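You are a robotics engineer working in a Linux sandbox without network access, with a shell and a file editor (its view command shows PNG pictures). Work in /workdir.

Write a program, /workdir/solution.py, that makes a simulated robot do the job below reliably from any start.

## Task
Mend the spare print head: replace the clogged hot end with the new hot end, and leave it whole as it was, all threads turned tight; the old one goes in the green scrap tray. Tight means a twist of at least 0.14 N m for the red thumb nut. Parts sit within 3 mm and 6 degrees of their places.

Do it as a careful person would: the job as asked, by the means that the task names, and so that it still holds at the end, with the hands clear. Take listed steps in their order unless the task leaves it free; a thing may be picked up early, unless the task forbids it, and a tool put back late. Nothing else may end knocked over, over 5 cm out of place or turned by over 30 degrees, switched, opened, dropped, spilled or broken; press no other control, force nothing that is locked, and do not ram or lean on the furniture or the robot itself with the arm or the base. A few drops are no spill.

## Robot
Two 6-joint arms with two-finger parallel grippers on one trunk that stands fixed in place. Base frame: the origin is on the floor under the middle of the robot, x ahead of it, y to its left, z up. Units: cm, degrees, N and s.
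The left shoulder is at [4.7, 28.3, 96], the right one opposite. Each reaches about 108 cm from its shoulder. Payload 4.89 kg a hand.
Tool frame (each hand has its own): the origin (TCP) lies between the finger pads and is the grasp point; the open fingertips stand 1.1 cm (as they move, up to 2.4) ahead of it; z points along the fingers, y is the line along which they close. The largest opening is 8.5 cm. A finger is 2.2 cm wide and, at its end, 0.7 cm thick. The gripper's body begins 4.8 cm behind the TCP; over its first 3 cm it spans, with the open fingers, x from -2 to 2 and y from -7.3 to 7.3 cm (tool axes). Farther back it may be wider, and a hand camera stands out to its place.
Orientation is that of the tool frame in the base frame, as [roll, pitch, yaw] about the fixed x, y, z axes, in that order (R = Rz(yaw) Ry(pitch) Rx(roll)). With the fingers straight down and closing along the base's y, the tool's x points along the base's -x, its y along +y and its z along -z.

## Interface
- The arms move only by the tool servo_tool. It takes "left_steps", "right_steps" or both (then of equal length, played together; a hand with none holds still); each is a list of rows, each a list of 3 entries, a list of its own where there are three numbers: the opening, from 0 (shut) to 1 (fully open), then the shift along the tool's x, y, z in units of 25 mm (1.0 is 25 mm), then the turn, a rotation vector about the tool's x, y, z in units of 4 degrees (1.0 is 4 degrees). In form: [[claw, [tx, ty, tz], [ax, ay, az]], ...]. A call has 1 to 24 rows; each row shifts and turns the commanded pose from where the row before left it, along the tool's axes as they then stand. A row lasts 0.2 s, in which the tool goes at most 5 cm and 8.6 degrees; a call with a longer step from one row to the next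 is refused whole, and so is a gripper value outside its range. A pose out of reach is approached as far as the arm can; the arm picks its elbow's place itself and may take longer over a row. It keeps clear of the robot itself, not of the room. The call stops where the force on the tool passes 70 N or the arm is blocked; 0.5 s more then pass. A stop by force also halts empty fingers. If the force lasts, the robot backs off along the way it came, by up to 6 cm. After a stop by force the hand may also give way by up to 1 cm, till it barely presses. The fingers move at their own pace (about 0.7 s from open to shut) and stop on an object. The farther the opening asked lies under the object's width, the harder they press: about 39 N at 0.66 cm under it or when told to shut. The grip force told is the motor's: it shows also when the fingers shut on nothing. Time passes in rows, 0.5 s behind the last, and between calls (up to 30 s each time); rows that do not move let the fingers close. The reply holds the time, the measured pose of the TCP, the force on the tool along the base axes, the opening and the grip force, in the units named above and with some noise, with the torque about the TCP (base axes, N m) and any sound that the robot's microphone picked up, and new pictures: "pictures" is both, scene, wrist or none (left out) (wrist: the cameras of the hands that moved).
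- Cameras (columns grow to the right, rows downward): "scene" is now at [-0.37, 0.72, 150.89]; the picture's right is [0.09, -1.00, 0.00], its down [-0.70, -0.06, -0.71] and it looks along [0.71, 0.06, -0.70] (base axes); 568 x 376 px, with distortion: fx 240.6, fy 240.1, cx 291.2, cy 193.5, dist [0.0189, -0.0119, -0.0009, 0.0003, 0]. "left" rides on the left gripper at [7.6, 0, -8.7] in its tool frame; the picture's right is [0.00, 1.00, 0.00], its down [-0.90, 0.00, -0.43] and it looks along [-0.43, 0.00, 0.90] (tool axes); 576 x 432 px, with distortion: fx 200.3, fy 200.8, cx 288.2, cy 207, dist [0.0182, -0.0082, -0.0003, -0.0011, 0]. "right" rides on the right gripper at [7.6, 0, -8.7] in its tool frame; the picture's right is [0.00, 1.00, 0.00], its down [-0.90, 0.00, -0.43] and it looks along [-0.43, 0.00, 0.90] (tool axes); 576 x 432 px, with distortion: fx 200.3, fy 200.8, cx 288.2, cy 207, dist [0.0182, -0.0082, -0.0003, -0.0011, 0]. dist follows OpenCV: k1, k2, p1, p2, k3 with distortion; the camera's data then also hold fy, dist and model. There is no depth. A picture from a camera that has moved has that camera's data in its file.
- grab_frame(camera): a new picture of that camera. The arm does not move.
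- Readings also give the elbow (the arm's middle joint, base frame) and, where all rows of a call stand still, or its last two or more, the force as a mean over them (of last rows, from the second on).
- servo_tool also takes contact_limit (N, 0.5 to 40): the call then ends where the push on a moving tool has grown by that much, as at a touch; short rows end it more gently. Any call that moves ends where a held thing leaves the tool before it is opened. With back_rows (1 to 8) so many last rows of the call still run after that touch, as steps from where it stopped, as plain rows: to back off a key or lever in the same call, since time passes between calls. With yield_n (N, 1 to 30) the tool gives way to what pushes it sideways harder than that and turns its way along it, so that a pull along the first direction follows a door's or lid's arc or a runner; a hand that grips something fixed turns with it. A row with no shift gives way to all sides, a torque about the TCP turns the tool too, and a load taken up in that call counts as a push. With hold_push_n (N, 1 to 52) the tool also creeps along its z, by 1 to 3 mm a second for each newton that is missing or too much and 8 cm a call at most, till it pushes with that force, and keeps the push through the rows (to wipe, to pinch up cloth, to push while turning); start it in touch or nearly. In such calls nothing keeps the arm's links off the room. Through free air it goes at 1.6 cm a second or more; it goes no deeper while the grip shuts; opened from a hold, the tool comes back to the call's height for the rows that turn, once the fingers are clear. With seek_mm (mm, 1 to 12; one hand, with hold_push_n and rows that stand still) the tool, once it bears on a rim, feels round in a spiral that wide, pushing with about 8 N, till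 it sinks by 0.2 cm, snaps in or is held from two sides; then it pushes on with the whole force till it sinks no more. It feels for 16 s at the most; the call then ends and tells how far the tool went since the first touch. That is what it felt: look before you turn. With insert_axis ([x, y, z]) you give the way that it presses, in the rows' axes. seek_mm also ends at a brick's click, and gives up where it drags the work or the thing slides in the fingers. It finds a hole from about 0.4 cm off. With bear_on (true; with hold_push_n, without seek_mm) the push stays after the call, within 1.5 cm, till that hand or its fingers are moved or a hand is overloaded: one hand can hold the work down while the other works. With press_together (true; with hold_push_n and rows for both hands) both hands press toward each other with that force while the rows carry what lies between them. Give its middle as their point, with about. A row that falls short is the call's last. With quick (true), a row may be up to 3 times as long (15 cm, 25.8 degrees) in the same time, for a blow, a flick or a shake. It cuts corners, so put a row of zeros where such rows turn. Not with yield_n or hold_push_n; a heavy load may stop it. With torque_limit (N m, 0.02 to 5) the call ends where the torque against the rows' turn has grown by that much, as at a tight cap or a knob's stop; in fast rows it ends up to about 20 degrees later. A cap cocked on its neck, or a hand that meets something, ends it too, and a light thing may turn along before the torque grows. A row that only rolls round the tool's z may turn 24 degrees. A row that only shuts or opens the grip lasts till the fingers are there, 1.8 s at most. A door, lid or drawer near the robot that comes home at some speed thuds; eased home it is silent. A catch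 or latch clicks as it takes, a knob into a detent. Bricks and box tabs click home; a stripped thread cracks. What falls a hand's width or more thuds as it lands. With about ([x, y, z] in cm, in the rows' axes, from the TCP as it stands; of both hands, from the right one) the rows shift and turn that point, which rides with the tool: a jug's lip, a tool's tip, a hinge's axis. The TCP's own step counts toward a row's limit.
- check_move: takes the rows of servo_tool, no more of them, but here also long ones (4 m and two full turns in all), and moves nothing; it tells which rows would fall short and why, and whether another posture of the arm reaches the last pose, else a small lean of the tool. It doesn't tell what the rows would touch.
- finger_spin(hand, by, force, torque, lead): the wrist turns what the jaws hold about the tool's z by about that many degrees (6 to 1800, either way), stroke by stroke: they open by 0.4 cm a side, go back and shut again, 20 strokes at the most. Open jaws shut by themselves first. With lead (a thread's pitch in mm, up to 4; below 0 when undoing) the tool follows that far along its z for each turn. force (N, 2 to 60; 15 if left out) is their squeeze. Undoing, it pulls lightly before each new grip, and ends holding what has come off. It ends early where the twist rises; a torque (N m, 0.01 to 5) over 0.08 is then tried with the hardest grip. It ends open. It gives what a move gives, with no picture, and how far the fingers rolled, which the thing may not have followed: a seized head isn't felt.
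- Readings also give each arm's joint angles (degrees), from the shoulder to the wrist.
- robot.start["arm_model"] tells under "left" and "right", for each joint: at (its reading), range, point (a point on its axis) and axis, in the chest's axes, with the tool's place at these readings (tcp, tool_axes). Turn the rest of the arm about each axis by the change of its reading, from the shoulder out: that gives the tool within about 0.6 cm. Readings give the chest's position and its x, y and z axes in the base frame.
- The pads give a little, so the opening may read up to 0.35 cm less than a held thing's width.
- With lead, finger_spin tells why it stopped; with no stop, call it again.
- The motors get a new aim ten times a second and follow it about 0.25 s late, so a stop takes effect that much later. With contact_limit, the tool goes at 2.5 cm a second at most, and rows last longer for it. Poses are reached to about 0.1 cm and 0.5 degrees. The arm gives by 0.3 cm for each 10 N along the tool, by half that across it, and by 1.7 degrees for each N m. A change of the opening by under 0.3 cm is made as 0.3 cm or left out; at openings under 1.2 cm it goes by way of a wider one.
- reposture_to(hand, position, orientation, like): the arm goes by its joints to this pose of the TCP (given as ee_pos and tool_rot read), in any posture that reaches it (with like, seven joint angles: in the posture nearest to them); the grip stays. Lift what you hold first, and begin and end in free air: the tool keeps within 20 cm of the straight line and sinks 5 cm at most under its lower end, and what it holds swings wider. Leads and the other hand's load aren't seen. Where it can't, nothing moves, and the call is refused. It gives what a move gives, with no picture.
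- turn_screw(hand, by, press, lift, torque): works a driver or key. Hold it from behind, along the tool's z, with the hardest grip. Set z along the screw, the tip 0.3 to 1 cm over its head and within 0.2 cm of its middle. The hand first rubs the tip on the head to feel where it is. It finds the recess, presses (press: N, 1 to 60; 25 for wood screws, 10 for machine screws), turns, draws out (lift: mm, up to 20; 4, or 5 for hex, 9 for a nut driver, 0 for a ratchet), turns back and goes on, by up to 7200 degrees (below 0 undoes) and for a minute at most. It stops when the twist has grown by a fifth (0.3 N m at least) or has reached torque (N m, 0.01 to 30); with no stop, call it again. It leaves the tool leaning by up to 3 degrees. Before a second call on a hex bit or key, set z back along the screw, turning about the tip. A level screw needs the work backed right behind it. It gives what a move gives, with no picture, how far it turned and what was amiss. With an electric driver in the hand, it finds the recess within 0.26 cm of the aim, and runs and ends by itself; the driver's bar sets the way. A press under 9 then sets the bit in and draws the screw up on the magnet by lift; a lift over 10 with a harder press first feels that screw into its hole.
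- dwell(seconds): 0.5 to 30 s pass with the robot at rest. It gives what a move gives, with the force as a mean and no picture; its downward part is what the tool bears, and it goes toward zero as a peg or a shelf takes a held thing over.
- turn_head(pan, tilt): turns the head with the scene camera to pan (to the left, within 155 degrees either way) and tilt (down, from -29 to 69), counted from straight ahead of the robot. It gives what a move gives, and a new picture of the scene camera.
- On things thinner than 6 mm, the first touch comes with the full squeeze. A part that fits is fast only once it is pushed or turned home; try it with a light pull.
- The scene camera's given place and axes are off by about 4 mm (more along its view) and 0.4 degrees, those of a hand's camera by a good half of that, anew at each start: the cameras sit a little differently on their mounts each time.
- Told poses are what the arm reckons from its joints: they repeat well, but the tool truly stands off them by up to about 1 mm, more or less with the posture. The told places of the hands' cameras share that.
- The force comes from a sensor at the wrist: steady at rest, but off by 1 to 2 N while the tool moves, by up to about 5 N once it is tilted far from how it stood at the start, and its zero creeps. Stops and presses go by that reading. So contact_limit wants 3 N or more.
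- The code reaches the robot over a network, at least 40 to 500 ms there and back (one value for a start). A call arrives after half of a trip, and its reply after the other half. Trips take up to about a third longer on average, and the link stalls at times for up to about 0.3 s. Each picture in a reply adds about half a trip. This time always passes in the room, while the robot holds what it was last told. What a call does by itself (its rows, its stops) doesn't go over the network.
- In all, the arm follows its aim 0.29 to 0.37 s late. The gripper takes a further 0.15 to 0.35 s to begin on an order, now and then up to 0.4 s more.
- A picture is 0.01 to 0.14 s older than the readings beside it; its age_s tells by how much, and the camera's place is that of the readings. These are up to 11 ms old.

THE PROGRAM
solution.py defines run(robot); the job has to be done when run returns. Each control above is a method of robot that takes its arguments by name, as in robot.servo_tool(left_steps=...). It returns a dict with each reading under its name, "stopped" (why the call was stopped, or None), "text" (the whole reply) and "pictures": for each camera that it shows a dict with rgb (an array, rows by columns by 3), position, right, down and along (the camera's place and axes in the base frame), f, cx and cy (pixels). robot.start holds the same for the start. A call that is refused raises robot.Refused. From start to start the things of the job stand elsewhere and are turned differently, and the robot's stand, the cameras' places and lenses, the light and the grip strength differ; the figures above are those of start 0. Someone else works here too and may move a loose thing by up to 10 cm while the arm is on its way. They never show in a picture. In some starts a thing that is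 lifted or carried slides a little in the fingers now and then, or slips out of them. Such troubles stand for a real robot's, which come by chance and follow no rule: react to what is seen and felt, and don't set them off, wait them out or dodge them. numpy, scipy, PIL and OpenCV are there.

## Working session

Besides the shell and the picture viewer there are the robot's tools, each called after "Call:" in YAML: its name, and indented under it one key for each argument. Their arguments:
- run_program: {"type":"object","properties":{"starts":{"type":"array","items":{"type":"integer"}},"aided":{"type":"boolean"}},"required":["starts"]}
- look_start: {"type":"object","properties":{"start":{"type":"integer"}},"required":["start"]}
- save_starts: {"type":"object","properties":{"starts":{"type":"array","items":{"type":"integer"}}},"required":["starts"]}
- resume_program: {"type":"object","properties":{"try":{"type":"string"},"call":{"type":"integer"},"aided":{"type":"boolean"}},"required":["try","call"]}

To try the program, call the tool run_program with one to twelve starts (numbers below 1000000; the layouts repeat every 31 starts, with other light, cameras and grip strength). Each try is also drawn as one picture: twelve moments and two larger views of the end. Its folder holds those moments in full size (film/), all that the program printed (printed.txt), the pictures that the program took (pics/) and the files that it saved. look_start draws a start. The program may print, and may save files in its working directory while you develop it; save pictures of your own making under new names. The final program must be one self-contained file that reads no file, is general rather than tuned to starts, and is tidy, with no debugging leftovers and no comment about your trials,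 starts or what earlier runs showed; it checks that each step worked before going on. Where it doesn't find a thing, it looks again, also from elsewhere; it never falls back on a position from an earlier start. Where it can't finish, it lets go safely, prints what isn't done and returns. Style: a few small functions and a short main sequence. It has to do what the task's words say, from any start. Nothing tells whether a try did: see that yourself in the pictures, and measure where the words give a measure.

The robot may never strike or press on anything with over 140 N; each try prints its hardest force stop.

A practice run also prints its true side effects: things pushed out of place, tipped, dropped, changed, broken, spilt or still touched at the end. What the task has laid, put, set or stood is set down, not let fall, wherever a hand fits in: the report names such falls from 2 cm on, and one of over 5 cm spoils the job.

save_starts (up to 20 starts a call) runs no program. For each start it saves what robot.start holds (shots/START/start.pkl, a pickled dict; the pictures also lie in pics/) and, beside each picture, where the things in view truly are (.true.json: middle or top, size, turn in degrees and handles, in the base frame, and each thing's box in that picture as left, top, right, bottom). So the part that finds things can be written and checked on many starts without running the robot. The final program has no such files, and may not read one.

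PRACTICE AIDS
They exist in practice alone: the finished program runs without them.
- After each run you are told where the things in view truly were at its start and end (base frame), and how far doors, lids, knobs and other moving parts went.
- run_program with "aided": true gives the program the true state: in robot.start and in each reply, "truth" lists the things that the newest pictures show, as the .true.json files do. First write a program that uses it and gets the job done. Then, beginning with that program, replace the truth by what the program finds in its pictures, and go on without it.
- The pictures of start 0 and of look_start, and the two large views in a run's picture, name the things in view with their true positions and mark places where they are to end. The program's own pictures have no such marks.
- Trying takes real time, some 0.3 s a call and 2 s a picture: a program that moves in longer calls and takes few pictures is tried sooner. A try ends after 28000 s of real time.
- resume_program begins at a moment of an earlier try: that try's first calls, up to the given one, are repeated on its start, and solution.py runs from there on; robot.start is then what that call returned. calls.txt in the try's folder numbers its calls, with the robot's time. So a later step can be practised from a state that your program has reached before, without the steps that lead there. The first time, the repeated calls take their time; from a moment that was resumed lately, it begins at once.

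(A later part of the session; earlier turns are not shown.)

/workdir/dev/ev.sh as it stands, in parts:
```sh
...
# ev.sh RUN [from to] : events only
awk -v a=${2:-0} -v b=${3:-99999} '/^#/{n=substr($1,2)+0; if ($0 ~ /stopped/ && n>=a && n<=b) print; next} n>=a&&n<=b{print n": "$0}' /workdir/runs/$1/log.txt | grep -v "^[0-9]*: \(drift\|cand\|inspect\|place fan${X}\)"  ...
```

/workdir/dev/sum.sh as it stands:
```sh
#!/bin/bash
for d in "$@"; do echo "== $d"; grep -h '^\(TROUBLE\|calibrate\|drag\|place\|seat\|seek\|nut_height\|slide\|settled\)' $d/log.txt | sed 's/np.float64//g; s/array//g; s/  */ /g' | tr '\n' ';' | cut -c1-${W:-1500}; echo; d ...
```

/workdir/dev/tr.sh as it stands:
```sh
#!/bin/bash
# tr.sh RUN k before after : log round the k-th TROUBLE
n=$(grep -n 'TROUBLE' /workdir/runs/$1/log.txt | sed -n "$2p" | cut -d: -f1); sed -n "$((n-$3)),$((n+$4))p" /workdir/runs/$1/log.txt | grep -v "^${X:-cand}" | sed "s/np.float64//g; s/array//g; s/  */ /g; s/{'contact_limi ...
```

Call:
run_program:
  starts: [37,41,43,9,13,14,15,17,18,19,20,22]
  aided: true

```text
start 37: the program ran to its end; ended at 937 s after 416 calls; force stops 0; side effects: none; picture: runs/037_start37/film.png
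truly, at the start (base frame, cm): spare print head middle [79.1, -8.0, 83.0], turned -16.0 degrees; new hot end middle [94.2, -12.1, 81.1], turned -6.0 degrees; fan shroud middle [80.7, -8.5, 83.6], turned -16.0 degrees; red thumb nut middle [79.8, -11.9, 85.7], turned -16.0 degrees; red thumb nut middle [81.7, -5.0, 85.7], turned -16.0 degrees; clogged hot end middle [81.3, -8.6, 83.0], turned -16.0 degrees; green scrap tray top [65.1, 7.8, 80.4], turned -45.0 degrees; cross screwdriver middle [66.5, 42.4, 92.5], turned 39.0 degrees; green scrap tray middle [65.1, 7.8, 81.1], turned -45.0 degrees; red spare gear middle [74.2, 22.6, 80.7], turned -5.0 degrees; blue spare gear middle [80.6, 21.2, 80.7], turned -25.0 degrees; yellow filament offcut middle [81.4, 26.3, 80.1], turned -37.0 degrees; yellow spare gear middle [81.3, 14.8, 80.7], turned -45.0 degrees; wiping cloth middle [49.1, 58.7, 91.3], its own corners [[32.0, 58.9, 91.3], [48.1, 42.1, 91.4], [65.2, 58.3, 91.3], [49.1, 75.1, 91.3]], 100% lying open
truly, at the end (base frame, cm): spare print head middle [79.2, -8.1, 83.0], turned -15.0 degrees; new hot end middle [81.4, -8.7, 83.0], turned -15.0 degrees; fan shroud middle [80.7, -8.6, 83.6], turned 165.0 degrees; red thumb nut middle [79.9, -12.0, 85.7], turned -153.0 degrees; red thumb nut middle [81.7, -5.1, 85.7], turned -164.0 degrees; clogged hot end middle [65.4, 7.3, 81.5], turned -45.0 degrees; green scrap tray top [65.1, 7.8, 80.4], turned -45.0 degrees; cross screwdriver middle [66.5, 42.4, 92.5], turned 39.0 degrees; wiping cloth middle [49.1, 58.7, 91.3], its own corners [[32.0, 58.9, 91.3], [48.1, 42.1, 91.4], [65.2, 58.3, 91.3], [49.1, 75.1, 91.3]], 100% lying open
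truly, parts that move: dryer start button slides from 0 (shut) to 2 (open) mm: -0 at the start, -0 to -0 on the way, -0 at the end; dryer heat dial turns from 0 (shut) to 240 (open) degrees: 0 at the start, 0 to 0 on the way, 0 at the end
calls 416 time 937.0 cpu 22

start 41: the program ran to its end; ended at 877 s after 435 calls; force stops 0; side effects: none; picture: runs/037_start41/film.png
truly, at the start (base frame, cm): spare print head middle [81.9, -2.2, 83.0], turned -49.0 degrees; new hot end middle [93.8, -12.4, 81.1], turned -4.0 degrees; fan shroud middle [82.9, -3.5, 83.6], turned -49.0 degrees; red thumb nut middle [80.2, -5.8, 85.7], turned -49.0 degrees; red thumb nut middle [85.7, -1.1, 85.7], turned -49.0 degrees; clogged hot end middle [83.3, -3.9, 83.0], turned -49.0 degrees; green scrap tray top [68.6, 11.3, 80.4], turned -45.0 degrees; cross screwdriver middle [70.0, 46.0, 92.5], turned 39.0 degrees; green scrap tray middle [68.6, 11.3, 81.1], turned -45.0 degrees; red spare gear middle [77.8, 26.2, 80.7], turned -5.0 degrees; blue spare gear middle [84.1, 24.8, 80.7], turned -25.0 degrees; yellow spare gear middle [84.8, 18.4, 80.7], turned -45.0 degrees; yellow filament offcut middle [85.0, 29.9, 80.1], turned -37.0 degrees; wiping cloth middle [52.6, 62.3, 91.3], its own corners [[35.5, 62.5, 91.3], [51.6, 45.7, 91.4], [68.8, 61.9, 91.3], [52.6, 78.7, 91.3]], 100% lying open
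truly, at the end (base frame, cm): spare print head middle [81.2, -3.4, 83.0], turned -51.0 degrees; new hot end middle [82.6, -5.1, 83.0], turned -50.0 degrees; fan shroud middle [82.2, -4.7, 83.6], turned 130.0 degrees; red thumb nut middle [79.4, -6.9, 85.7], turned 176.0 degrees; red thumb nut middle [85.0, -2.4, 85.7], turned 162.0 degrees; clogged hot end middle [69.2, 10.9, 81.5], turned -45.0 degrees; green scrap tray top [68.6, 11.3, 80.4], turned -45.0 degrees; cross screwdriver middle [70.0, 46.0, 92.5], turned 39.0 degrees; wiping cloth middle [52.6, 62.3, 91.3], its own corners [[35.5, 62.5, 91.3], [51.6, 45.7, 91.4], [68.8, 61.9, 91.3], [52.6, 78.7, 91.3]], 100% lying open
truly, parts that move: dryer start button slides from 0 (shut) to 2 (open) mm: -0 at the start, -0 to -0 on the way, -0 at the end; dryer heat dial turns from 0 (shut) to 240 (open) degrees: 0 at the start, 0 to 0 on the way, 0 at the end
take off: the fan shroud slipped out of the fingers
calls 435 time 876.8 cpu 24

start 43: the program ran to its end; ended at 1018 s after 446 calls; force stops 0; side effects: none; picture: runs/037_start43/film.png
truly, at the start (base frame, cm): spare print head middle [82.1, -5.5, 83.0], turned -27.0 degrees; new hot end middle [97.2, -9.6, 81.1], turned -47.0 degrees; fan shroud middle [83.6, -6.3, 83.6], turned -27.0 degrees; red thumb nut middle [82.0, -9.5, 85.7], turned -27.0 degrees; red thumb nut middle [85.3, -3.1, 85.7], turned -27.0 degrees; clogged hot end middle [84.1, -6.6, 83.0], turned -27.0 degrees; green scrap tray top [72.1, 7.8, 80.4], turned -45.0 degrees; green scrap tray middle [72.1, 7.8, 81.1], turned -45.0 degrees; cross screwdriver middle [73.5, 42.5, 92.5], turned 39.0 degrees; red spare gear middle [81.3, 22.7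, 80.7], turned -5.0 degrees
truly, at the end (base frame, cm): spare print head middle [82.1, -5.7, 83.0], turned -31.0 degrees; new hot end middle [84.0, -6.7, 83.0], turned -31.0 degrees; fan shroud middle [83.6, -6.5, 83.6], turned 149.0 degrees; red thumb nut middle [81.7, -9.6, 85.7], turned -167.0 degrees; red thumb nut middle [85.4, -3.4, 85.7], turned -167.0 degrees; clogged hot end middle [72.4, 7.4, 81.5], turned -45.0 degrees; green scrap tray top [72.1, 7.8, 80.4], turned -45.0 degrees; wiping cloth middle [56.1, 58.7, 91.3], its own corners [[39.0, 58.9, 91.3], [55.2, 42.1, 91.4], [72.3, 58.3, 91.3], [56.2, 75.1, 91.3]], 100% lying open; cross screwdriver middle [73.5, 42.5, 92.5], turned 39.0 degrees
truly, parts that move: dryer heat dial turns from 0 (shut) to 240 (open) degrees: 0 at the start, 0 to 0 on the way, 0 at the end; dryer start button slides from 0 (shut) to 2 (open) mm: -0 at the start, -0 to -0 on the way, -0 at the end
calls 446 time 1018.3 cpu 24

start 9: the program ran to its end; ended at 1029 s after 477 calls; force stops 0; side effects: none; picture: runs/037_start9/film.png
truly, at the start (base frame, cm): spare print head middle [82.6, 3.7, 83.0], turned -50.0 degrees; new hot end middle [95.5, -9.6, 81.1], turned -176.0 degrees; fan shroud middle [83.6, 2.5, 83.6], turned -50.0 degrees; red thumb nut middle [80.9, 0.2, 85.7], turned -50.0 degrees; red thumb nut middle [86.4, 4.8, 85.7], turned -50.0 degrees; green scrap tray top [65.1, 14.8, 80.4], turned -45.0 degrees; cross screwdriver middle [66.5, 49.5, 92.5], turned 39.0 degrees; green scrap tray middle [65.1, 14.8, 81.1], turned -45.0 degrees; red spare gear middle [74.2, 29.7, 80.7], turned -5.0 degrees
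truly, at the end (base frame, cm): spare print head middle [82.7, 3.8, 83.0], turned -49.0 degrees; new hot end middle [84.3, 2.1, 83.0], turned -49.0 degrees; fan shroud middle [83.9, 2.6, 83.6], turned 131.0 degrees; red thumb nut middle [81.1, 0.2, 85.7], turned 167.0 degrees; red thumb nut middle [86.5, 4.9, 85.7], turned 169.0 degrees; clogged hot end middle [65.6, 14.6, 81.5], turned -45.0 degrees; green scrap tray top [65.1, 14.8, 80.4], turned -45.0 degrees; cross screwdriver middle [66.5, 49.5, 92.5], turned 39.0 degrees; wiping cloth middle [49.1, 65.8, 91.3], its own corners [[32.0, 66.0, 91.3], [48.1, 49.2, 91.4], [65.2, 65.4, 91.3], [49.1, 82.2, 91.3]], 100% lying open
truly, parts that move: dryer start button slides from 0 (shut) to 2 (open) mm: -0 at the start, -0 to -0 on the way, -0 at the end; dryer heat dial turns from 0 (shut) to 240 (open) degrees: 0 at the start, 0 to 0 on the way, 0 at the end
put on: the new hot end has slid in the fingers
calls 477 time 1028.8 cpu 26

start 13: the program ran to its end; ended at 984 s after 416 calls; force stops 0; side effects: none; picture: runs/037_start13/film.png
truly, at the start (base frame, cm): spare print head middle [74.1, -0.4, 83.0], turned -13.0 degrees; new hot end middle [86.7, -7.3, 81.1], turned -107.0 degrees; fan shroud middle [75.8, -0.8, 83.6], turned -13.0 degrees; red thumb nut middle [74.9, -4.3, 85.7], turned -13.0 degrees; red thumb nut middle [76.6, 2.7, 85.7], turned -13.0 degrees; green scrap tray top [61.5, 11.3, 80.4], turned -45.0 degrees; cross screwdriver middle [62.9, 46.0, 92.5], turned 39.0 degrees; green scrap tray middle [61.5, 11.3, 81.1], turned -45.0 degrees; red spare gear middle [70.7, 26.2, 80.7], turned -5.0 degrees; blue spare gear middle [77.1, 24.7, 80.7],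 turned -25.0 degrees; yellow spare gear middle [77.8, 18.4, 80.7], turned -45.0 degrees
truly, at the end (base frame, cm): spare print head middle [74.2, -0.9, 83.0], turned -15.0 degrees; new hot end middle [76.4, -1.4, 83.0], turned -15.0 degrees; fan shroud middle [75.8, -1.3, 83.6], turned -15.0 degrees; red thumb nut middle [74.9, -4.8, 85.7], turned -164.0 degrees; red thumb nut middle [76.7, 2.2, 85.7], turned -133.0 degrees; clogged hot end middle [61.9, 10.9, 81.5], turned -45.0 degrees; green scrap tray top [61.5, 11.3, 80.4], turned -45.0 degrees; cross screwdriver middle [62.9, 46.0, 92.5], turned 39.0 degrees; wiping cloth middle [45.5, 62.2, 91.3], its own corners [[28.5, 62.5, 91.3], [44.6, 45.6, 91.4], [61.7, 61.8, 91.3], [45.6, 78.6, 91.3]], 100% lying open
truly, parts that move: dryer heat dial turns from 0 (shut) to 240 (open) degrees: 0 at the start, 0 to 0 on the way, 0 at the end; dryer start button slides from 0 (shut) to 2 (open) mm: -0 at the start, -0 to -0 on the way, -0 at the end
calls 416 time 983.4 cpu 22

start 14: the program ran to its end; ended at 914 s after 461 calls; force stops 0; side effects: none; picture: runs/037_start14/film.png
truly, at the start (base frame, cm): spare print head middle [77.6, -8.5, 83.0], turned -98.0 degrees; new hot end middle [89.0, -25.9, 81.1], turned 48.0 degrees; fan shroud middle [77.4, -10.2, 83.6], turned -98.0 degrees; red thumb nut middle [73.8, -9.7, 85.7], turned -98.0 degrees; red thumb nut middle [81.0, -10.6, 85.7], turned -98.0 degrees; clogged hot end middle [77.3, -10.8, 83.0], turned -98.0 degrees; green scrap tray top [65.1, 7.8, 80.4], turned -45.0 degrees; cross screwdriver middle [66.5, 42.4, 92.5], turned 39.0 degrees; green scrap tray middle [65.1, 7.8, 81.1], turned -45.0 degrees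; red spare gear middle [74.2, 22.6, 80.7], turned -5.0 degrees; blue spare gear middle [80.6, 21.2, 80.7], turned -25.0 degrees; yellow spare gear middle [81.3, 14.8, 80.7], turned -45.0 degrees; yellow filament offcut middle [81.4, 26.3, 80.1], turned -37.0 degrees; wiping cloth middle [49.1, 58.7, 91.3], its own corners [[32.0, 58.9, 91.3], [48.1, 42.1, 91.4], [65.2, 58.3, 91.3], [49.1, 75.1, 91.3]], 100% lying open
truly, at the end (base frame, cm): spare print head middle [77.7, -8.5, 83.0], turned -94.0 degrees; new hot end middle [77.6, -10.8, 83.0], turned -94.0 degrees; fan shroud middle [77.7, -10.1, 83.6], turned 86.0 degrees; red thumb nut middle [74.0, -9.9, 85.7], turned 140.0 degrees; red thumb nut middle [81.2, -10.5, 85.7], turned 146.0 degrees; clogged hot end middle [64.8, 8.3, 81.5], turned 135.0 degrees; green scrap tray top [65.1, 7.8, 80.4], turned -45.0 degrees; cross screwdriver middle [66.5, 42.4, 92.5], turned 39.0 degrees; wiping cloth middle [49.1, 58.7, 91.3], its own corners [[32.0, 58.9, 91.3], [48.1, 42.1, 91.4], [65.2, 58.3, 91.3], [49.1, 75.1, 91.3]], 100% lying open
truly, parts that move: dryer start button slides from 0 (shut) to 2 (open) mm: -0 at the start, -0 to -0 on the way, -0 at the end; dryer heat dial turns from 0 (shut) to 240 (open) degrees: 0 at the start, 0 to 0 on the way, 0 at the end
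put on: the new hot end slipped out of the fingers
calls 461 time 914.2 cpu 25

start 15: the program ran to its end; ended at 1127 s after 534 calls; force stops 0; side effects: none; picture: runs/037_start15/film.png
truly, at the start (base frame, cm): spare print head middle [70.0, 1.1, 83.0], turned -18.0 degrees; new hot end middle [55.3, -3.2, 81.1], turned 178.0 degrees; fan shroud middle [71.6, 0.6, 83.6], turned -18.0 degrees; red thumb nut middle [70.5, -2.8, 85.7], turned -18.0 degrees; red thumb nut middle [72.7, 4.1, 85.7], turned -18.0 degrees; clogged hot end middle [72.2, 0.4, 83.0], turned -18.0 degrees; green scrap tray top [54.4, 11.3, 80.4], turned -45.0 degrees; cross screwdriver middle [55.8, 46.0, 92.5], turned 39.0 degrees; yellow filament offcut middle [70.8, 29.9, 80.1], turned -37.0 degrees; red spare gear middle [63.6, 26.2, 80.7], turned -5.0 degrees; blue spare gear middle [70.0, 24.8, 80.7], turned -25.0 degrees; dryer lid middle [91.6, 37.9, 92.0], turned to -0.0 degrees (shut 0.0, open 92.0); dryer heat dial middle [81.8, 21.7, 84.2], turned to 0.0 degrees (shut 0.0, open 240.0); yellow spare gear middle [70.7, 18.4, 80.7], turned -45.0 degrees; filament dryer middle [90.8, 37.2, 84.5], turned -45.0 degrees; dryer start button middle [86.9, 17.6, 84.5], slid to -0.0 (shut 0.0, open 0.2)
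truly, at the end (base frame, cm): spare print head middle [70.0, 1.3, 83.0], turned -21.0 degrees; new hot end middle [72.1, 0.6, 83.0], turned -21.0 degrees; fan shroud middle [71.5, 0.8, 83.6], turned 159.0 degrees; red thumb nut middle [70.2, -2.6, 85.7], turned -144.0 degrees; red thumb nut middle [72.8, 4.1, 85.7], turned -155.0 degrees; clogged hot end middle [54.8, 10.9, 81.5], turned -45.0 degrees; green scrap tray top [54.4, 11.3, 80.4], turned -45.0 degrees; cross screwdriver middle [55.8, 46.0, 92.5], turned 39.0 degrees; wiping cloth middle [38.4, 62.3, 91.3], its own corners [[21.4, 62.5, 91.3], [37.5, 45.7, 91.4], [54.6, 61.8, 91.3], [38.5, 78.6, 91.3]], 100% lying open; red spare gear middle [63.6, 26.2, 80.7], turned -5.0 degrees; green scrap tray middle [54.4, 11.3, 81.1], turned -45.0 degrees; yellow filament offcut middle [70.8, 29.9, 80.1], turned -37.0 degrees; blue spare gear middle [70.0, 24.8, 80.7], turned -25.0 degrees
truly, parts that move: dryer lid turns from 0 (shut) to 92 (open) degrees: -0 at the start, -0 to -0 on the way, -0 at the end; dryer heat dial turns from 0 (shut) to 240 (open) degrees: 0 at the start, 0 to 0 on the way, 0 at the end; dryer start button slides from 0 (shut) to 2 (open) mm: -0 at the start, -0 to -0 on the way, -0 at the end
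put on: the new hot end does not go into its seat
put on: the new hot end has slid in the fingers
put on: a thumb nut does not get tight
calls 534 time 1127.4 cpu 28

start 17: the program ran to its end; ended at 880 s after 418 calls; force stops 0; side effects: none; picture: runs/037_start17/film.png
truly, at the start (base frame, cm): spare print head middle [75.7, 0.9, 83.0], turned -45.0 degrees; new hot end middle [68.2, -4.9, 81.1], turned -36.0 degrees; fan shroud middle [76.9, -0.3, 83.6], turned -45.0 degrees; red thumb nut middle [74.3, -2.9, 85.7], turned -45.0 degrees; red thumb nut middle [79.4, 2.2, 85.7], turned -45.0 degrees; clogged hot end middle [77.3, -0.7, 83.0], turned -45.0 degrees; green scrap tray top [61.5, 11.3, 80.4], turned -45.0 degrees; cross screwdriver middle [62.9, 46.0, 92.5], turned 39.0 degrees; green scrap tray middle [61.5, 11.3, 81.1], turned -45.0 degrees; red spare gear middle [70.7, 26.2, 80.7], turned -5.0 degrees; blue spare gear middle [77.1, 24.7, 80.7], turned -25.0 degrees; yellow spare gear middle [77.8, 18.4, 80.7], turned -45.0 degrees; yellow filament offcut middle [77.9, 29.9, 80.1], turned -37.0 degrees
truly, at the end (base frame, cm): spare print head middle [75.6, 0.7, 83.0], turned -43.0 degrees; new hot end middle [77.2, -0.8, 83.0], turned -43.0 degrees; fan shroud middle [76.8, -0.4, 83.6], turned 137.0 degrees; red thumb nut middle [74.4, -3.0, 85.7], turned 178.0 degrees; red thumb nut middle [79.3, 2.2, 85.7], turned 172.0 degrees; clogged hot end middle [62.0, 10.8, 81.5], turned -45.0 degrees; green scrap tray top [61.5, 11.3, 80.4], turned -45.0 degrees; cross screwdriver middle [62.9, 46.0, 92.5], turned 39.0 degrees; wiping cloth middle [45.5, 62.2, 91.3], its own corners [[28.5, 62.5, 91.3], [44.6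, 45.6, 91.4], [61.7, 61.8, 91.3], [45.6, 78.6, 91.3]], 100% lying open
truly, parts that move: dryer start button slides from 0 (shut) to 2 (open) mm: -0 at the start, -0 to -0 on the way, -0 at the end; dryer heat dial turns from 0 (shut) to 240 (open) degrees: 0 at the start, 0 to 0 on the way, 0 at the end
calls 418 time 879.6 cpu 23

start 18: the program ran to its end; ended at 991 s after 466 calls; force stops 0; side effects: none; picture: runs/037_start18/film.png
truly, at the start (base frame, cm): spare print head middle [83.5, -9.0, 83.0], turned -44.0 degrees; new hot end middle [87.9, 4.4, 81.1], turned 107.0 degrees; fan shroud middle [84.7, -10.1, 83.6], turned -44.0 degrees; red thumb nut middle [82.2, -12.7, 85.7], turned -44.0 degrees; red thumb nut middle [87.2, -7.6, 85.7], turned -44.0 degrees; green scrap tray top [72.1, 7.8, 80.4], turned -45.0 degrees; green scrap tray middle [72.1, 7.8, 81.1], turned -45.0 degrees; cross screwdriver middle [73.5, 42.5, 92.5], turned 39.0 degrees; red spare gear middle [81.3, 22.7, 80.7], turned -5.0 degrees
truly, at the end (base frame, cm): spare print head middle [83.3, -9.0, 83.0], turned -41.0 degrees; new hot end middle [85.0, -10.5, 83.0], turned -40.0 degrees; fan shroud middle [84.5, -10.1, 83.6], turned 138.0 degrees; red thumb nut middle [82.2, -12.8, 85.7], turned 80.0 degrees; red thumb nut middle [86.9, -7.4, 85.7], turned -176.0 degrees; clogged hot end middle [72.4, 7.3, 81.5], turned -45.0 degrees; green scrap tray top [72.1, 7.8, 80.4], turned -45.0 degrees; wiping cloth middle [56.1, 58.7, 91.3], its own corners [[39.0, 58.9, 91.3], [55.2, 42.1, 91.4], [72.3, 58.3, 91.3], [56.2, 75.1, 91.3]], 100% lying open; cross screwdriver middle [73.5, 42.5, 92.5], turned 39.0 degrees
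truly, parts that move: dryer heat dial turns from 0 (shut) to 240 (open) degrees: 0 at the start, 0 to 0 on the way, 0 at the end; dryer start button slides from 0 (shut) to 2 (open) mm: -0 at the start, -0 to -0 on the way, -0 at the end
put on: the new hot end has slid in the fingers
calls 466 time 990.8 cpu 26

start 19: the program ran to its end; ended at 929 s after 444 calls; force stops 0; side effects: none; picture: runs/037_start19/film.png
truly, at the start (base frame, cm): spare print head middle [78.1, -4.2, 83.0], turned -59.0 degrees; new hot end middle [97.2, -14.4, 81.1], turned 175.0 degrees; fan shroud middle [79.0, -5.6, 83.6], turned -59.0 degrees; red thumb nut middle [75.9, -7.5, 85.7], turned -59.0 degrees; red thumb nut middle [82.0, -3.7, 85.7], turned -59.0 degrees; clogged hot end middle [79.3, -6.1, 83.0], turned -59.0 degrees; green scrap tray top [61.5, 11.3, 80.4], turned -45.0 degrees; green scrap tray middle [61.5, 11.3, 81.1], turned -45.0 degrees; cross screwdriver middle [62.9, 46.0, 92.5], turned 39.0 degrees; red spare gear middle [70.7, 26.2, 80.7], turned -5.0 degrees; blue spare gear middle [77.1, 24.7, 80.7], turned -25.0 degrees; yellow spare gear middle [77.8, 18.4, 80.7], turned -45.0 degrees; yellow filament offcut middle [77.9, 29.9, 80.1], turned -37.0 degrees; dryer heat dial middle [88.8, 21.7, 84.2], turned to 0.0 degrees (shut 0.0, open 240.0); printed case lid middle [85.9, 12.4, 80.8], turned -41.0 degrees; dryer start button middle [93.9, 17.6, 84.5], slid to -0.0 (shut 0.0, open 0.2)
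truly, at the end (base frame, cm): spare print head middle [78.1, -4.4, 83.0], turned -57.0 degrees; new hot end middle [79.2, -6.2, 83.0], turned -57.0 degrees; fan shroud middle [79.0, -5.8, 83.6], turned 124.0 degrees; red thumb nut middle [76.0, -7.7, 85.7], turned -176.0 degrees; red thumb nut middle [82.0, -3.8, 85.7], turned 175.0 degrees; clogged hot end middle [61.9, 11.0, 81.5], turned -45.0 degrees; green scrap tray top [61.5, 11.3, 80.4], turned -45.0 degrees; cross screwdriver middle [62.9, 46.0, 92.5], turned 39.0 degrees; wiping cloth middle [45.5, 62.2, 91.3], its own corners [[28.5, 62.5, 91.3], [44.6, 45.6, 91.4], [61.7, 61.8, 91.3], [45.6, 78.6, 91.3]], 100% lying open
truly, parts that move: dryer heat dial turns from 0 (shut) to 240 (open) degrees: 0 at the start, 0 to 0 on the way, 0 at the end; dryer start button slides from 0 (shut) to 2 (open) mm: -0 at the start, -0 to -0 on the way, -0 at the end
calls 444 time 928.7 cpu 24

start 20: the program ran to its end; ended at 1101 s after 466 calls; force stops 0; side effects: none; picture: runs/037_start20/film.png
truly, at the start (base frame, cm): spare print head middle [83.1, -4.1, 83.0], turned -50.0 degrees; new hot end middle [94.7, -14.2, 81.1], turned 81.0 degrees; fan shroud middle [84.2, -5.4, 83.6], turned -50.0 degrees; red thumb nut middle [81.5, -7.7, 85.7], turned -50.0 degrees; red thumb nut middle [87.0, -3.0, 85.7], turned -50.0 degrees; clogged hot end middle [84.6, -5.8, 83.0], turned -50.0 degrees; green scrap tray top [72.1, 7.8, 80.4], turned -45.0 degrees; cross screwdriver middle [73.5, 42.4, 92.5], turned 39.0 degrees; green scrap tray middle [72.1, 7.8, 81.1], turned -45.0 degrees; wiping cloth middle [56.1, 58.7, 91.3], its own corners [[39.1, 58.9, 91.3], [55.2,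 42.1, 91.4], [72.3, 58.3, 91.3], [56.2, 75.1, 91.3]], 100% lying open; red spare gear middle [81.3, 22.6, 80.7], turned -5.0 degrees
truly, at the end (base frame, cm): spare print head middle [81.9, -4.8, 83.0], turned -47.0 degrees; new hot end middle [83.4, -6.5, 83.0], turned -47.0 degrees; fan shroud middle [83.0, -6.0, 83.6], turned -48.0 degrees; red thumb nut middle [80.4, -8.4, 85.7], turned 166.0 degrees; red thumb nut middle [85.7, -3.6, 85.7], turned -149.0 degrees; clogged hot end middle [72.5, 7.4, 81.5], turned -45.0 degrees; green scrap tray top [72.1, 7.8, 80.4], turned -45.0 degrees; wiping cloth middle [56.1, 58.7, 91.3], its own corners [[39.1, 58.9, 91.3], [55.2, 42.1, 91.4], [72.3, 58.3, 91.3], [56.2, 75.1, 91.3]], 100% lying open; cross screwdriver middle [73.5, 42.4, 92.5], turned 39.0 degrees
truly, parts that move: dryer start button slides from 0 (shut) to 2 (open) mm: -0 at the start, -0 to -0 on the way, -0 at the end; dryer heat dial turns from 0 (shut) to 240 (open) degrees: 0 at the start, 0 to 0 on the way, 0 at the end
calls 466 time 1100.5 cpu 26

start 22: the program ran to its end; ended at 847 s after 420 calls; force stops 0; side effects: none; picture: runs/037_start22/film.png
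truly, at the start (base frame, cm): spare print head middle [79.4, -1.7, 83.0], turned -61.0 degrees; new hot end middle [84.3, -21.5, 81.1], turned -170.0 degrees; fan shroud middle [80.2, -3.2, 83.6], turned -61.0 degrees; red thumb nut middle [77.0, -4.9, 85.7], turned -61.0 degrees; red thumb nut middle [83.3, -1.4, 85.7], turned -61.0 degrees; clogged hot end middle [80.5, -3.7, 83.0], turned -61.0 degrees; green scrap tray top [65.1, 7.8, 80.4], turned -45.0 degrees; cross screwdriver middle [66.5, 42.4, 92.5], turned 39.0 degrees; red spare gear middle [74.2, 22.6, 80.7], turned -5.0 degrees; blue spare gear middle [80.6, 21.2, 80.7], turned -25.0 degrees; yellow filament offcut middle [81.4, 26.3, 80.1], turned -37.0 degrees; green scrap tray middle [65.1, 7.8, 81.1], turned -45.0 degrees; wiping cloth middle [49.1, 58.7, 91.3], its own corners [[32.0, 58.9, 91.3], [48.1, 42.1, 91.4], [65.2, 58.3, 91.3], [49.1, 75.1, 91.3]], 100% lying open; yellow spare gear middle [81.3, 14.8, 80.7], turned -45.0 degrees; dryer heat dial middle [92.4, 18.1, 84.2], turned to 0.0 degrees (shut 0.0, open 240.0)
truly, at the end (base frame, cm): spare print head middle [79.5, -2.0, 83.0], turned -58.0 degrees; new hot end middle [80.7, -4.0, 83.0], turned -58.0 degrees; fan shroud middle [80.4, -3.4, 83.6], turned 121.0 degrees; red thumb nut middle [77.3, -5.3, 85.7], turned 168.0 degrees; red thumb nut middle [83.4, -1.5, 85.7], turned 167.0 degrees; clogged hot end middle [65.6, 7.4, 81.5], turned -45.0 degrees; green scrap tray top [65.1, 7.8, 80.4], turned -45.0 degrees; cross screwdriver middle [66.5, 42.4, 92.5], turned 39.0 degrees; wiping cloth middle [49.1, 58.7, 91.3], its own corners [[32.0, 58.9, 91.3], [48.1, 42.1, 91.4], [65.2, 58.3, 91.3], [49.1, 75.1, 91.3]], 100%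 lying open
truly, parts that move: dryer heat dial turns from 0 (shut) to 240 (open) degrees: 0 at the start, 0 to 0 on the way, 0 at the end; dryer start button slides from 0 (shut) to 2 (open) mm: -0 at the start, -0 to -0 on the way, -0 at the end
calls 420 time 846.8 cpu 23
```

```bash
cd /workdir && for s in 9 15 18; do echo == $s; grep -h '^\(grip\|seat\|seek\|push\|settled\|follow\|TROUBLE\|height\|fit new\)' runs/037_start$s/log.txt | sed 's/np.float64//g; s/  */ /g; s/new hot end/NEW/; s/thumb nut/NUT/;s/fan shroud/SHR/' | cut -c1-100 | awk '/SHR/{exit}1'; done; X=drift W=150 dev/tr.sh 037_start15 3 30 0 | grep -v 'TRUTH\| n1 '
```

```text
== 9
height NUT -0.56
fit NEW [0.81 0.77] [95.17 -9.6 81.46] up [0.04 0.07 1. ] [22.79 27.59 22.92 31.54]
fit NEW [0.88 0.79] [77.69 -8.71 81.41] up [-0.07 -0.05 1. ] [10.53 15.46 10.76 58.26]
fit NEW [0.87 0.79] [77.71 -8.71 81.48] up [-0.11 -0.06 0.99] [11.87 17.33 12.38 64.83]
grip NEW (0, 0)
grip_error NEW [ 0.03 -0.05 0. ] [0.56]
grip_error NEW [ 0.2 -0. 0. ] [0.64]
TROUBLE the NEW has slid in the fingers
fit NEW [0.87 0.79] [77.92 -8.67 81.4 ] up [-0.04 -0.03 1. ] [11.6 18.17 12.09 52.13]
grip NEW (0, 0)
grip_error NEW [ 0.01 -0.04 0. ] [0.56]
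grip_error NEW [ 0.06 -0.01 -0. ] [0.64]
follow [0.03 0.01 0. 0.06] [0.98, 0.98, 0.58, 0.59]
settled [-0.06 0.03 0.7 ]
seat NEW [-0.06 0.01 0.21]
seek NEW [-0.4 -0.06 0.01]
height NEW -0.02
== 15
height NUT -0.57
fit NEW [0.87 0.74] [54.88 -3.03 81.3 ] up [-0.02 -0.06 1. ] [12.42 20.29 12.62 84.84]
fit NEW [0.85 0.74] [54.85 -3. 81.33] up [ 0.02 -0.09 1. ] [13.02 18.18 13.06 46.51]
grip NEW (0, 0)
grip_error NEW [ 0.03 0.01 -0. ] [0.59]
grip_error NEW [ 0.11 -0.01 0. ] [0.63]
follow [ 0.01 -0.01 0. 0.08] [0.99, 0.97, 0.57, 0.64]
settled [-0.01 -0. 0.59]
seat NEW [ 0.02 -0.01 0.17]
seek NEW [-0.33 -0.13 0.2 ]
TROUBLE the NEW does not go into its seat
fit NEW [0.87 0.74] [54.86 -2.74 81.39] up [-0. -0.08 1. ] [13.22 18.66 13.3 44.01]
grip NEW (0, 0)
grip_error NEW [ 0.08 0.01 -0. ] [0.57]
grip_error NEW [ 0.16 -0. 0. ] [0.63]
TROUBLE the NEW has slid in the fingers
fit NEW [0.87 0.74] [55. -2.55 81.34] up [ 0.02 -0.03 1. ] [ 12.45 17.43 12.53 118.27]
fit NEW [0.87 0.78] [ 82.35 -15.35 81.31] up [-0.02 0.04 -1. ] [10.76 14.83 10.72 24.66]
grip NEW (0, 0)
grip_error NEW [0.05 0.01 0. ] [0.73]
grip_error NEW [ 0.04 -0. -0. ] [0.61]
follow [-0.03 0.02 0. 0.08] [0.99, 0.97, 0.57, 0.64]
settled [0.03 0.03 0.53]
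seat NEW [0.03 0.01 0.18]
seek NEW [ 0.12 -0.08 -0.02]
height NEW 0.0
== 18
height NUT -0.63
fit NEW [0.88 0.75] [87.6 4.85 81.29] up [0.12 0.1 0.99] [15.04 19.79 15.24 45.64]
fit NEW [0.87 0.78] [ 96.73 -28.75 81.14] up [-0.04 -0.03 1. ] [12.22 16.18 12.39 95.01]
fit NEW [0.87 0.78] [ 96.72 -28.73 81.2 ] up [ 0.07 0.09 -0.99] [11.44 16.11 11.37 85.44]
grip NEW (0, 6)
grip_error NEW [ 0.14 -0.04 -0. ] [0.73]
grip_error NEW [0.16 0.03 0. ] [0.65]
TROUBLE the NEW has slid in the fingers
fit NEW [0.88 0.76] [ 96.74 -28.53 81.17] up [-0.04 -0.07 1. ] [ 12.75 17.96 12.89 100.72]
grip NEW (0, 6)
grip_error NEW [ 0.13 -0.05 0. ] [0.73]
grip_error NEW [0.04 0.01 0. ] [0.65]
follow [0. 0.02 0. 0.06] [0.98, 0.98, 0.6, 0.56]
settled [-0.01 0.03 0.67]
seat NEW [0.02 0.01 0.15]
seek NEW [-0.07 -0. -0.02]
height NEW 0.01
#492 t1045.0 r n8 [70.16, -2.6, 88.61] [-179.9, -0.2, 3.1] j6 -161.8 w 3.03 F [0.1, 0.6, -0.2] Mz 0.0 aim [ 0.17 0.01 -0.08]
#494 t1053.1 r n16 {'hold_push_n': 15.0, 'torque_limit': 0.1} [70.11, -2.59, 88.6] [179.8, 0.1, -140.9] j6 -17.9 w 2.13 F [-5.4, -2.5, 14.1] Mz 0.02 a
#497 t1057.9 r n8 [70.25, -2.7, 88.52] [-179.9, -0.1, 3.4] j6 -162.2 w 3.03 F [-0.4, 0.2, 0.3] Mz 0.01 aim [0.08 0.11 0.01]
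#499 t1063.6 r n16 {'hold_push_n': 15.0, 'torque_limit': 0.1} [70.16, -2.59, 88.5] [-179.8, -0.1, -140.7] j6 -18.0 w 2.13 F [-6.4, 2.1, 13.5] Mz 0.04 
TROUBLE a thumb nut does not get tight
```

```bash
cd /workdir && for d in runs/037_start* runs/032_start*; do echo -n "${d#runs/} "; grep -h '^\(grip_error\|seat\|seek\|push\) new' $d/log.txt | sed 's/  */ /g; s/new hot end//; s/grip_error/g/' | tr '\n' ' ' | cut -c1-200; echo; done; for d in runs/027_start*; do echo -n "${d#runs/} "; grep -h '^\(grip_error\|seat\|seek\|push\|slide\) new' $d/log.txt | sed 's/  */ /g; s/new hot end//; s/grip_error/g/' | tr '\n' ' ' | cut -c1-200; echo; done; grep -n -A32 '^def grip_error\|^def load_error' dev/src_v027/*.py | cut -d- -f3- | head -90
```

```text
037_start13 g  [-0.01 0.02 0. ] [0.73] g  [ 0.05 -0.05 -0. ] [0.59] seat  [ 0.01 -0.02 0.02] 

037_start14 g  [ 0.07 -0.07 0. ] [0.48] g  [0.03 0.01 0. ] [0.53] g  [ 0.06 0.02 -0. ] [0.57] seat  [0.01 0. 0. ] 

037_start15 g  [ 0.03 0.01 -0. ] [0.59] g  [ 0.11 -0.01 0. ] [0.63] seat  [ 0.02 -0.01 0.17] seek  [-0.33 -0.13 0.2 ] g  [ 0.08 0.01 -0. ] [0.57] g  [ 0.16 -0. 0. ] [0.63] g  [0.05 0.01 0. ] [0.73] g  [ 0.04 -0. 

037_start17 g  [0.01 0.05 0. ] [0.74] g  [ 0.01 -0.01 0. ] [0.6] seat  [ 0.01 -0.03 0.01] 

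037_start18 g  [ 0.14 -0.04 -0. ] [0.73] g  [0.16 0.03 0. ] [0.65] g  [ 0.13 -0.05 0. ] [0.73] g  [0.04 0.01 0. ] [0.65] seat  [0.02 0.01 0.15] seek  [-0.07 -0. -0.02] 

037_start19 g  [0.06 0.04 0. ] [0.71] g  [ 0.03 -0.02 0. ] [0.62] seat  [0.03 0.01 0.03] 

037_start20 g  [ 0.13 -0.07 -0. ] [0.72] g  [ 0.05 -0. 0. ] [0.69] seat  [ 0.15 -0. 0.27] seek  [ 0.09 -0.11 -0.01] 

037_start22 g  [ 0.03 0. -0. ] [0.54] g  [ 0.03 -0.01 0. ] [0.61] seat  [0.07 0.01 0. ] 

037_start37 g  [ 0.06 -0.06 0. ] [0.8] g  [ 0. 0.03 -0. ] [0.74] seat  [ 0.04 -0.01 -0.02] 

037_start41 g  [-0.01 -0.02 0. ] [0.79] g  [0.04 0.01 0. ] [0.74] seat  [0.07 0.02 0.15] seek  [-0.22 -0.11 -0.02] 

037_start43 g  [-0.06 0.01 0. ] [0.76] g  [ 0.02 -0. -0. ] [0.73] seat  [-0.01 -0.04 0.01] 

037_start9 g  [ 0.03 -0.05 0. ] [0.56] g  [ 0.2 -0. 0. ] [0.64] g  [ 0.01 -0.04 0. ] [0.56] g  [ 0.06 -0.01 -0. ] [0.64] seat  [-0.06 0.01 0.21] seek  [-0.4 -0.06 0.01] 

032_start0 g  [-0.19 -0.02 -0. ] [0.59] g  [ 0.01 -0.02 -0. ] [0.58] seat  [-0.07 0.01 -0.01] 

032_start23 g  [-0.18 -0.01 0. ] [0.66] g  [ 0.05 -0.03 0. ] [0.59] seat  [ 0.06 -0.1 -0.03] 

027_start0 g  [0.04 0.02 0. ] [0.99, 0.99, 0.75, 0.67] g  [0.06 0.01 0. ] [0.99, 0.64, 0.62, 0.61] seat  [0.03 0.05 0.18] seek  [-0.28 0.03 0. ] 

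027_start23 g  [ 0.08 -0.07 0. ] [0.99, 0.99, 0.83, 0.77] g  [ 0.09 -0.08 0. ] [0.99, 0.59, 0.64, 0.58] seat  [ 0.04 -0.02 0.11] 

027_start34 g  [ 0.04 -0. -0. ] [0.99, 0.99, 0.67, 0.71] g  [ 0.07 -0.05 -0. ] [0.98, 0.53, 0.59, 0.57] seat  [ 0.02 -0.07 0.02] 

027_start35 g  [ 0.25 -0.09 0. ] [0.95, 0.62, 0.79, 0.76] g  [ 0.26 -0.13 0. ] [0.99, 0.62, 0.57, 0.56] seat  [-0.01 0.04 0.25] seek  [ 0.12 -0.18 -0.01] 

027_start37 g  [ 0.06 -0.05 0. ] [0.97, 0.98, 0.82, 0.78] g  [ 0.05 -0.04 -0. ] [0.97, 0.32, 0.37, 0.69] seat  [-0. 0. 0.11] 

027_start38 g  [-0.04 -0.01 -0. ] [0.97, 0.99, 0.56, 0.56] g  [ 0.07 -0.03 0. ] [0.99, 0.61, 0.67, 0.47] seat  [0.03 0.04 0.26] seek  [ 0.09 0.06 -0.03] 

027_start41 g  [ 0.01 -0.02 0. ] [0.99, 0.99, 0.8, 0.79] 

027_start43 g  [-0.02 -0.01 0. ] [0.98, 0.98, 0.81, 0.74] g  [-0.02 -0.01 0. ] [0.96, 0.62, 0.65, 0.68] seat  [0.03 0.04 0. ] 

027_start47 g  [-0.02 -0.01 -0. ] [0.98, 0.98, 0.79, 0.66] g  [ 0.04 -0.01 -0. ] [0.98, 0.57, 0.6, 0.62] seat  [-0.04 0.03 0.09] 

027_start5 g  [ 0.05 -0.01 0. ] [0.99, 0.99, 0.79, 0.67] g  [ 0.06 -0.01 0. ] [0.99, 0.62, 0.56, 0.62] seat  [ 0.03 -0.11 0.03] 

027_start52 g  [ 0.01 -0.01 0. ] [0.98, 0.97, 0.82, 0.72] g  [ 0.04 -0.02 0. ] [0.96, 0.58, 0.62, 0.59] seat  [ 0.02 -0.01 0. ] 

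027_start9 g  [ 0.07 -0.02 0. ] [0.98, 0.98, 0.82, 0.77] g  [ 0.09 -0.03 0. ] [0.98, 0.58, 0.6, 0.64] seat  [-0.11 -0.03 0.03] 

dev/src_v027/f_steps.py:196:def load_error(arm, view):
    """How far the load sits off where it was taken."""
    part = arm.load.part
    ideal = np.r_[arm.load_pose[:3], arm.yaw - part.grip_yaw]
    pose = (part.in_hand or part.refine)(view, ideal, 0.6)
    log('grip_error', part.name, None if pose is None else (pose - ideal)[:3] @ turned([0, 0, arm.yaw]), best_match.scores)  #DBG
    if pose is None:
        raise Trouble('the %s is not seen between the fingers' % part.name)
    return (pose - ideal)[:3]


def seat_load(work, home):
    """Lower the hand to where its load is seated, feeling round for the way in if it lands on a rim."""
    arm, item = work.arm, work.arm.load
    entry = item.part.entry
    if not arm.feel(home + UP * (entry + 0.35), step=0.3):
        log('settled', arm.pos - home)  #DBG
        arm.feel(home - UP * 0.5, step=0.1 if entry < 1 else 0.2, limit=4.0)
    log('seat', item.part.name, arm.pos - home)  #DBG
    if arm.pos[2] > home[2] + entry / 2:
        arm.press([arm.row()] * 24, 8, seek_mm=3)
        log('seek', item.part.name, arm.pos - home)  #DBG
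    elif arm.pos[2] > home[2] + 0.12:
        arm.press([arm.row()] * 10, 8)
        log('push', item.part.name, arm.pos - home)  #DBG
    if not -0.45 < arm.pos[2] - home[2] < min(0.6 * entry, 0.25):
        raise Trouble('the %s does not go into its seat' % item.part.name)
    item.place = None
    release(work, item.part.opening)


def put_on(work, item):
    """Take a part from the bench and seat it on the head."""
```

```bash
cd /workdir && for s in 9 15 18; do n=$(grep -n 'grip_error new' runs/037_start$s/log.txt | sed -n 2p | cut -d: -f1); sed -n "$((n-13)),$((n))p" runs/037_start$s/log.txt | grep -v '^drift' | sed 's/TRUTH new hot end.*-> /T /' | cut -c1-110; echo; done
```

```text
#248 t530.4 l n13  [78.59, -9.5, 90.67] [179.7, 0.0, 132.5] j6 -20.8 w 3.84 F [0.9, 0.2, 0.2] Mz 0.01  aim [-0
#249 t535.6 l n22 {'contact_limit': 3.5} [78.57, -9.46, 82.93] [179.8, 0.0, 132.5] j6 -20.8 w 3.84 F [0.8, -0.
#250 t537.3 l n1  [78.58, -9.44, 82.93] [-179.6, 0.0, 132.5] j6 -20.9 w 2.41 F [0.9, -0.1, 0.0] Mz 0.01  aim [
   T ((78.1, -8.9, 81.1), 133.0, 0)
#251 pic left
grip_error new hot end [ 0.03 -0.05  0.  ] [0.56]
#252 t539.3 l n4  [78.6, -9.47, 90.24] [-179.6, 0.0, 132.5] j6 -20.9 w 2.41 F [1.0, 0.3, -0.5] Mz -0.01  aim [
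   T ((78.1, -8.9, 88.4), 133.0, 0)
#253 t542.9 l n14  [83.99, 2.69, 90.16] [179.8, 0.0, -49.0] j6 148.8 w 2.41 F [0.9, 0.4, -0.2] Mz 0.0  aim [-0
   T ((84.4, 2.2, 88.1), -49.0, 2)
#254 pic left
grip_error new hot end [ 0.2 -0.   0. ] [0.64]

#217 t452.0 r n22 {'contact_limit': 3.5} [55.95, -2.81, 83.0] [-180.0, 0.1, 179.3] j6 26.6 w 3.81 F [0.0, 0.3,
#218 t453.4 r n1  [55.95, -2.82, 83.0] [-180.0, 0.1, 179.3] j6 26.6 w 2.4 F [0.0, 0.8, 0.0] Mz 0.02  aim [ 0. 
   T ((55.3, -2.9, 81.1), 179.0, 0)
#219 pic right
grip_error new hot end [ 0.03  0.01 -0.  ] [0.59]
#220 t455.4 r n4  [55.9, -2.85, 90.25] [-180.0, 0.1, 179.3] j6 26.6 w 2.4 F [-0.1, 0.3, 0.0] Mz 0.01  aim [ 0.
   T ((55.3, -2.9, 88.3), 179.0, 0)
#221 t459.2 r n15  [71.63, 0.82, 90.29] [180.0, 0.0, -17.6] j6 -139.1 w 2.4 F [0.1, 0.2, -0.9] Mz 0.02  aim [0
   T ((72.3, 0.6, 88.3), -18.0, 1)
#222 pic right
   T ((72.2, 0.6, 88.3), -18.0, 1)
grip_error new hot end [ 0.11 -0.01  0.  ] [0.63]

#243 t507.4 r n22 {'contact_limit': 3.5} [95.64, -27.75, 83.07] [180.0, -6.1, -37.4] j6 -141.2 w 3.81 F [0.0, 
#244 t508.8 r n1  [95.65, -27.75, 83.08] [180.0, -6.1, -37.4] j6 -141.2 w 2.41 F [0.1, -0.1, -0.3] Mz 0.0  aim
   T ((96.4, -28.4, 81.1), -37.0, 0)
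#245 pic right
grip_error new hot end [ 0.14 -0.04 -0.  ] [0.73]
#246 t510.8 r n4  [95.62, -27.74, 90.28] [179.8, -5.8, -37.3] j6 -141.2 w 2.41 F [0.0, -0.1, -1.0] Mz 0.0  aim
   T ((96.4, -28.4, 88.3), -37.0, 0)
#247 t513.5 r n9  [84.39, -9.78, 90.46] [-179.8, -5.7, -41.7] j6 -123.9 w 2.41 F [-0.4, -0.1, -1.1] Mz -0.01  
   T ((85.1, -10.5, 88.2), -42.0, 4)
#248 pic right
   T ((85.2, -10.5, 88.2), -42.0, 4)
grip_error new hot end [0.16 0.03 0.  ] [0.65]
```

```bash
cd /workdir && n=$(grep -n 'TROUBLE a thumb' runs/037_start15/log.txt | cut -d: -f1); sed -n "$((n-95)),$((n+50))p" runs/037_start15/log.txt | grep '^\(seat\|seek\|height\|TROU\|#.*torque\|   TRUTH nuts\)' | sed "s/'hold_push_n'/P/; s/'torque_limit'/T/; s/stopped in row/STOP/; s/TRUTH nuts .((\([^)]*\)), \([^,]*\),.*/\1 \2/; s/ \[[^]]*\] j6/ j6/" | cut -c1-140 | awk '/^#/{print; next} /^   /{last=$0; next} {print}' | head -40
```

```text
#469 t996.4 r n16 {P: 15.0, T: 0.1} [70.22, -2.63, 88.58] j6 -18.1 w 2.16 F [-5.3, -1.9, 13.7] Mz 0.03  aim [ 0.08  0.04 -0.03]
#474 t1006.8 r n16 {P: 15.0, T: 0.1} [70.1, -2.71, 88.55] j6 -18.2 w 2.13 F [-9.7, -3.9, 15.0] Mz 0.03  aim [ 0.19  0.09 -0.03]
#479 t1017.3 r n16 {P: 15.0, T: 0.1} [70.05, -2.73, 88.58] j6 -17.8 w 2.13 F [-9.5, -5.5, 14.5] Mz 0.03  aim [0.16 0.11 0.  ]
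#484 t1029.4 r n16 {P: 15.0, T: 0.1} [70.07, -2.64, 88.54] j6 -18.1 w 2.13 F [-9.5, -3.6, 14.3] Mz 0.04  aim [ 0.23  0.03 -0.03]
#489 t1040.2 r n16 {P: 15.0, T: 0.1} [70.11, -2.67, 88.49] j6 -18.2 w 2.13 F [-10.2, -1.8, 14.6] Mz 0.03  aim [0.2  0.07 0.01]
#494 t1053.1 r n16 {P: 15.0, T: 0.1} [70.11, -2.59, 88.6] j6 -17.9 w 2.13 F [-5.4, -2.5, 14.1] Mz 0.02  aim [ 0.05 -0.01 -0.03]
#499 t1063.6 r n16 {P: 15.0, T: 0.1} [70.16, -2.59, 88.5] j6 -18.0 w 2.13 F [-6.4, 2.1, 13.5] Mz 0.04  aim [ 0.13 -0.05 -0.01]
TROUBLE a thumb nut does not get tight
height thumb nut -0.56
#515 t1091.9 r n14 {T: 0.08} [70.16, -2.6, 88.47] j6 3.1 w 2.13 F [1.4, 0.2, -0.4] Mz -0.04 STOP 8 (right hand): the torque grew by the amou
#519 t1098.6 r n16 {P: 15.0, T: 0.1} [70.2, -2.52, 88.55] j6 -157.6 w 2.19 F [0.1, 0.0, 1.4] Mz -0.1 STOP 3 (right hand): the torque grew by
#524 t1108.4 r n16 {P: 15.0, T: 0.26} [70.18, -2.54, 88.58] j6 -148.6 w 2.19 F [0.2, -0.3, 0.7] Mz -0.15 STOP 5 (right hand): the torque gre
height thumb nut -0.61
```

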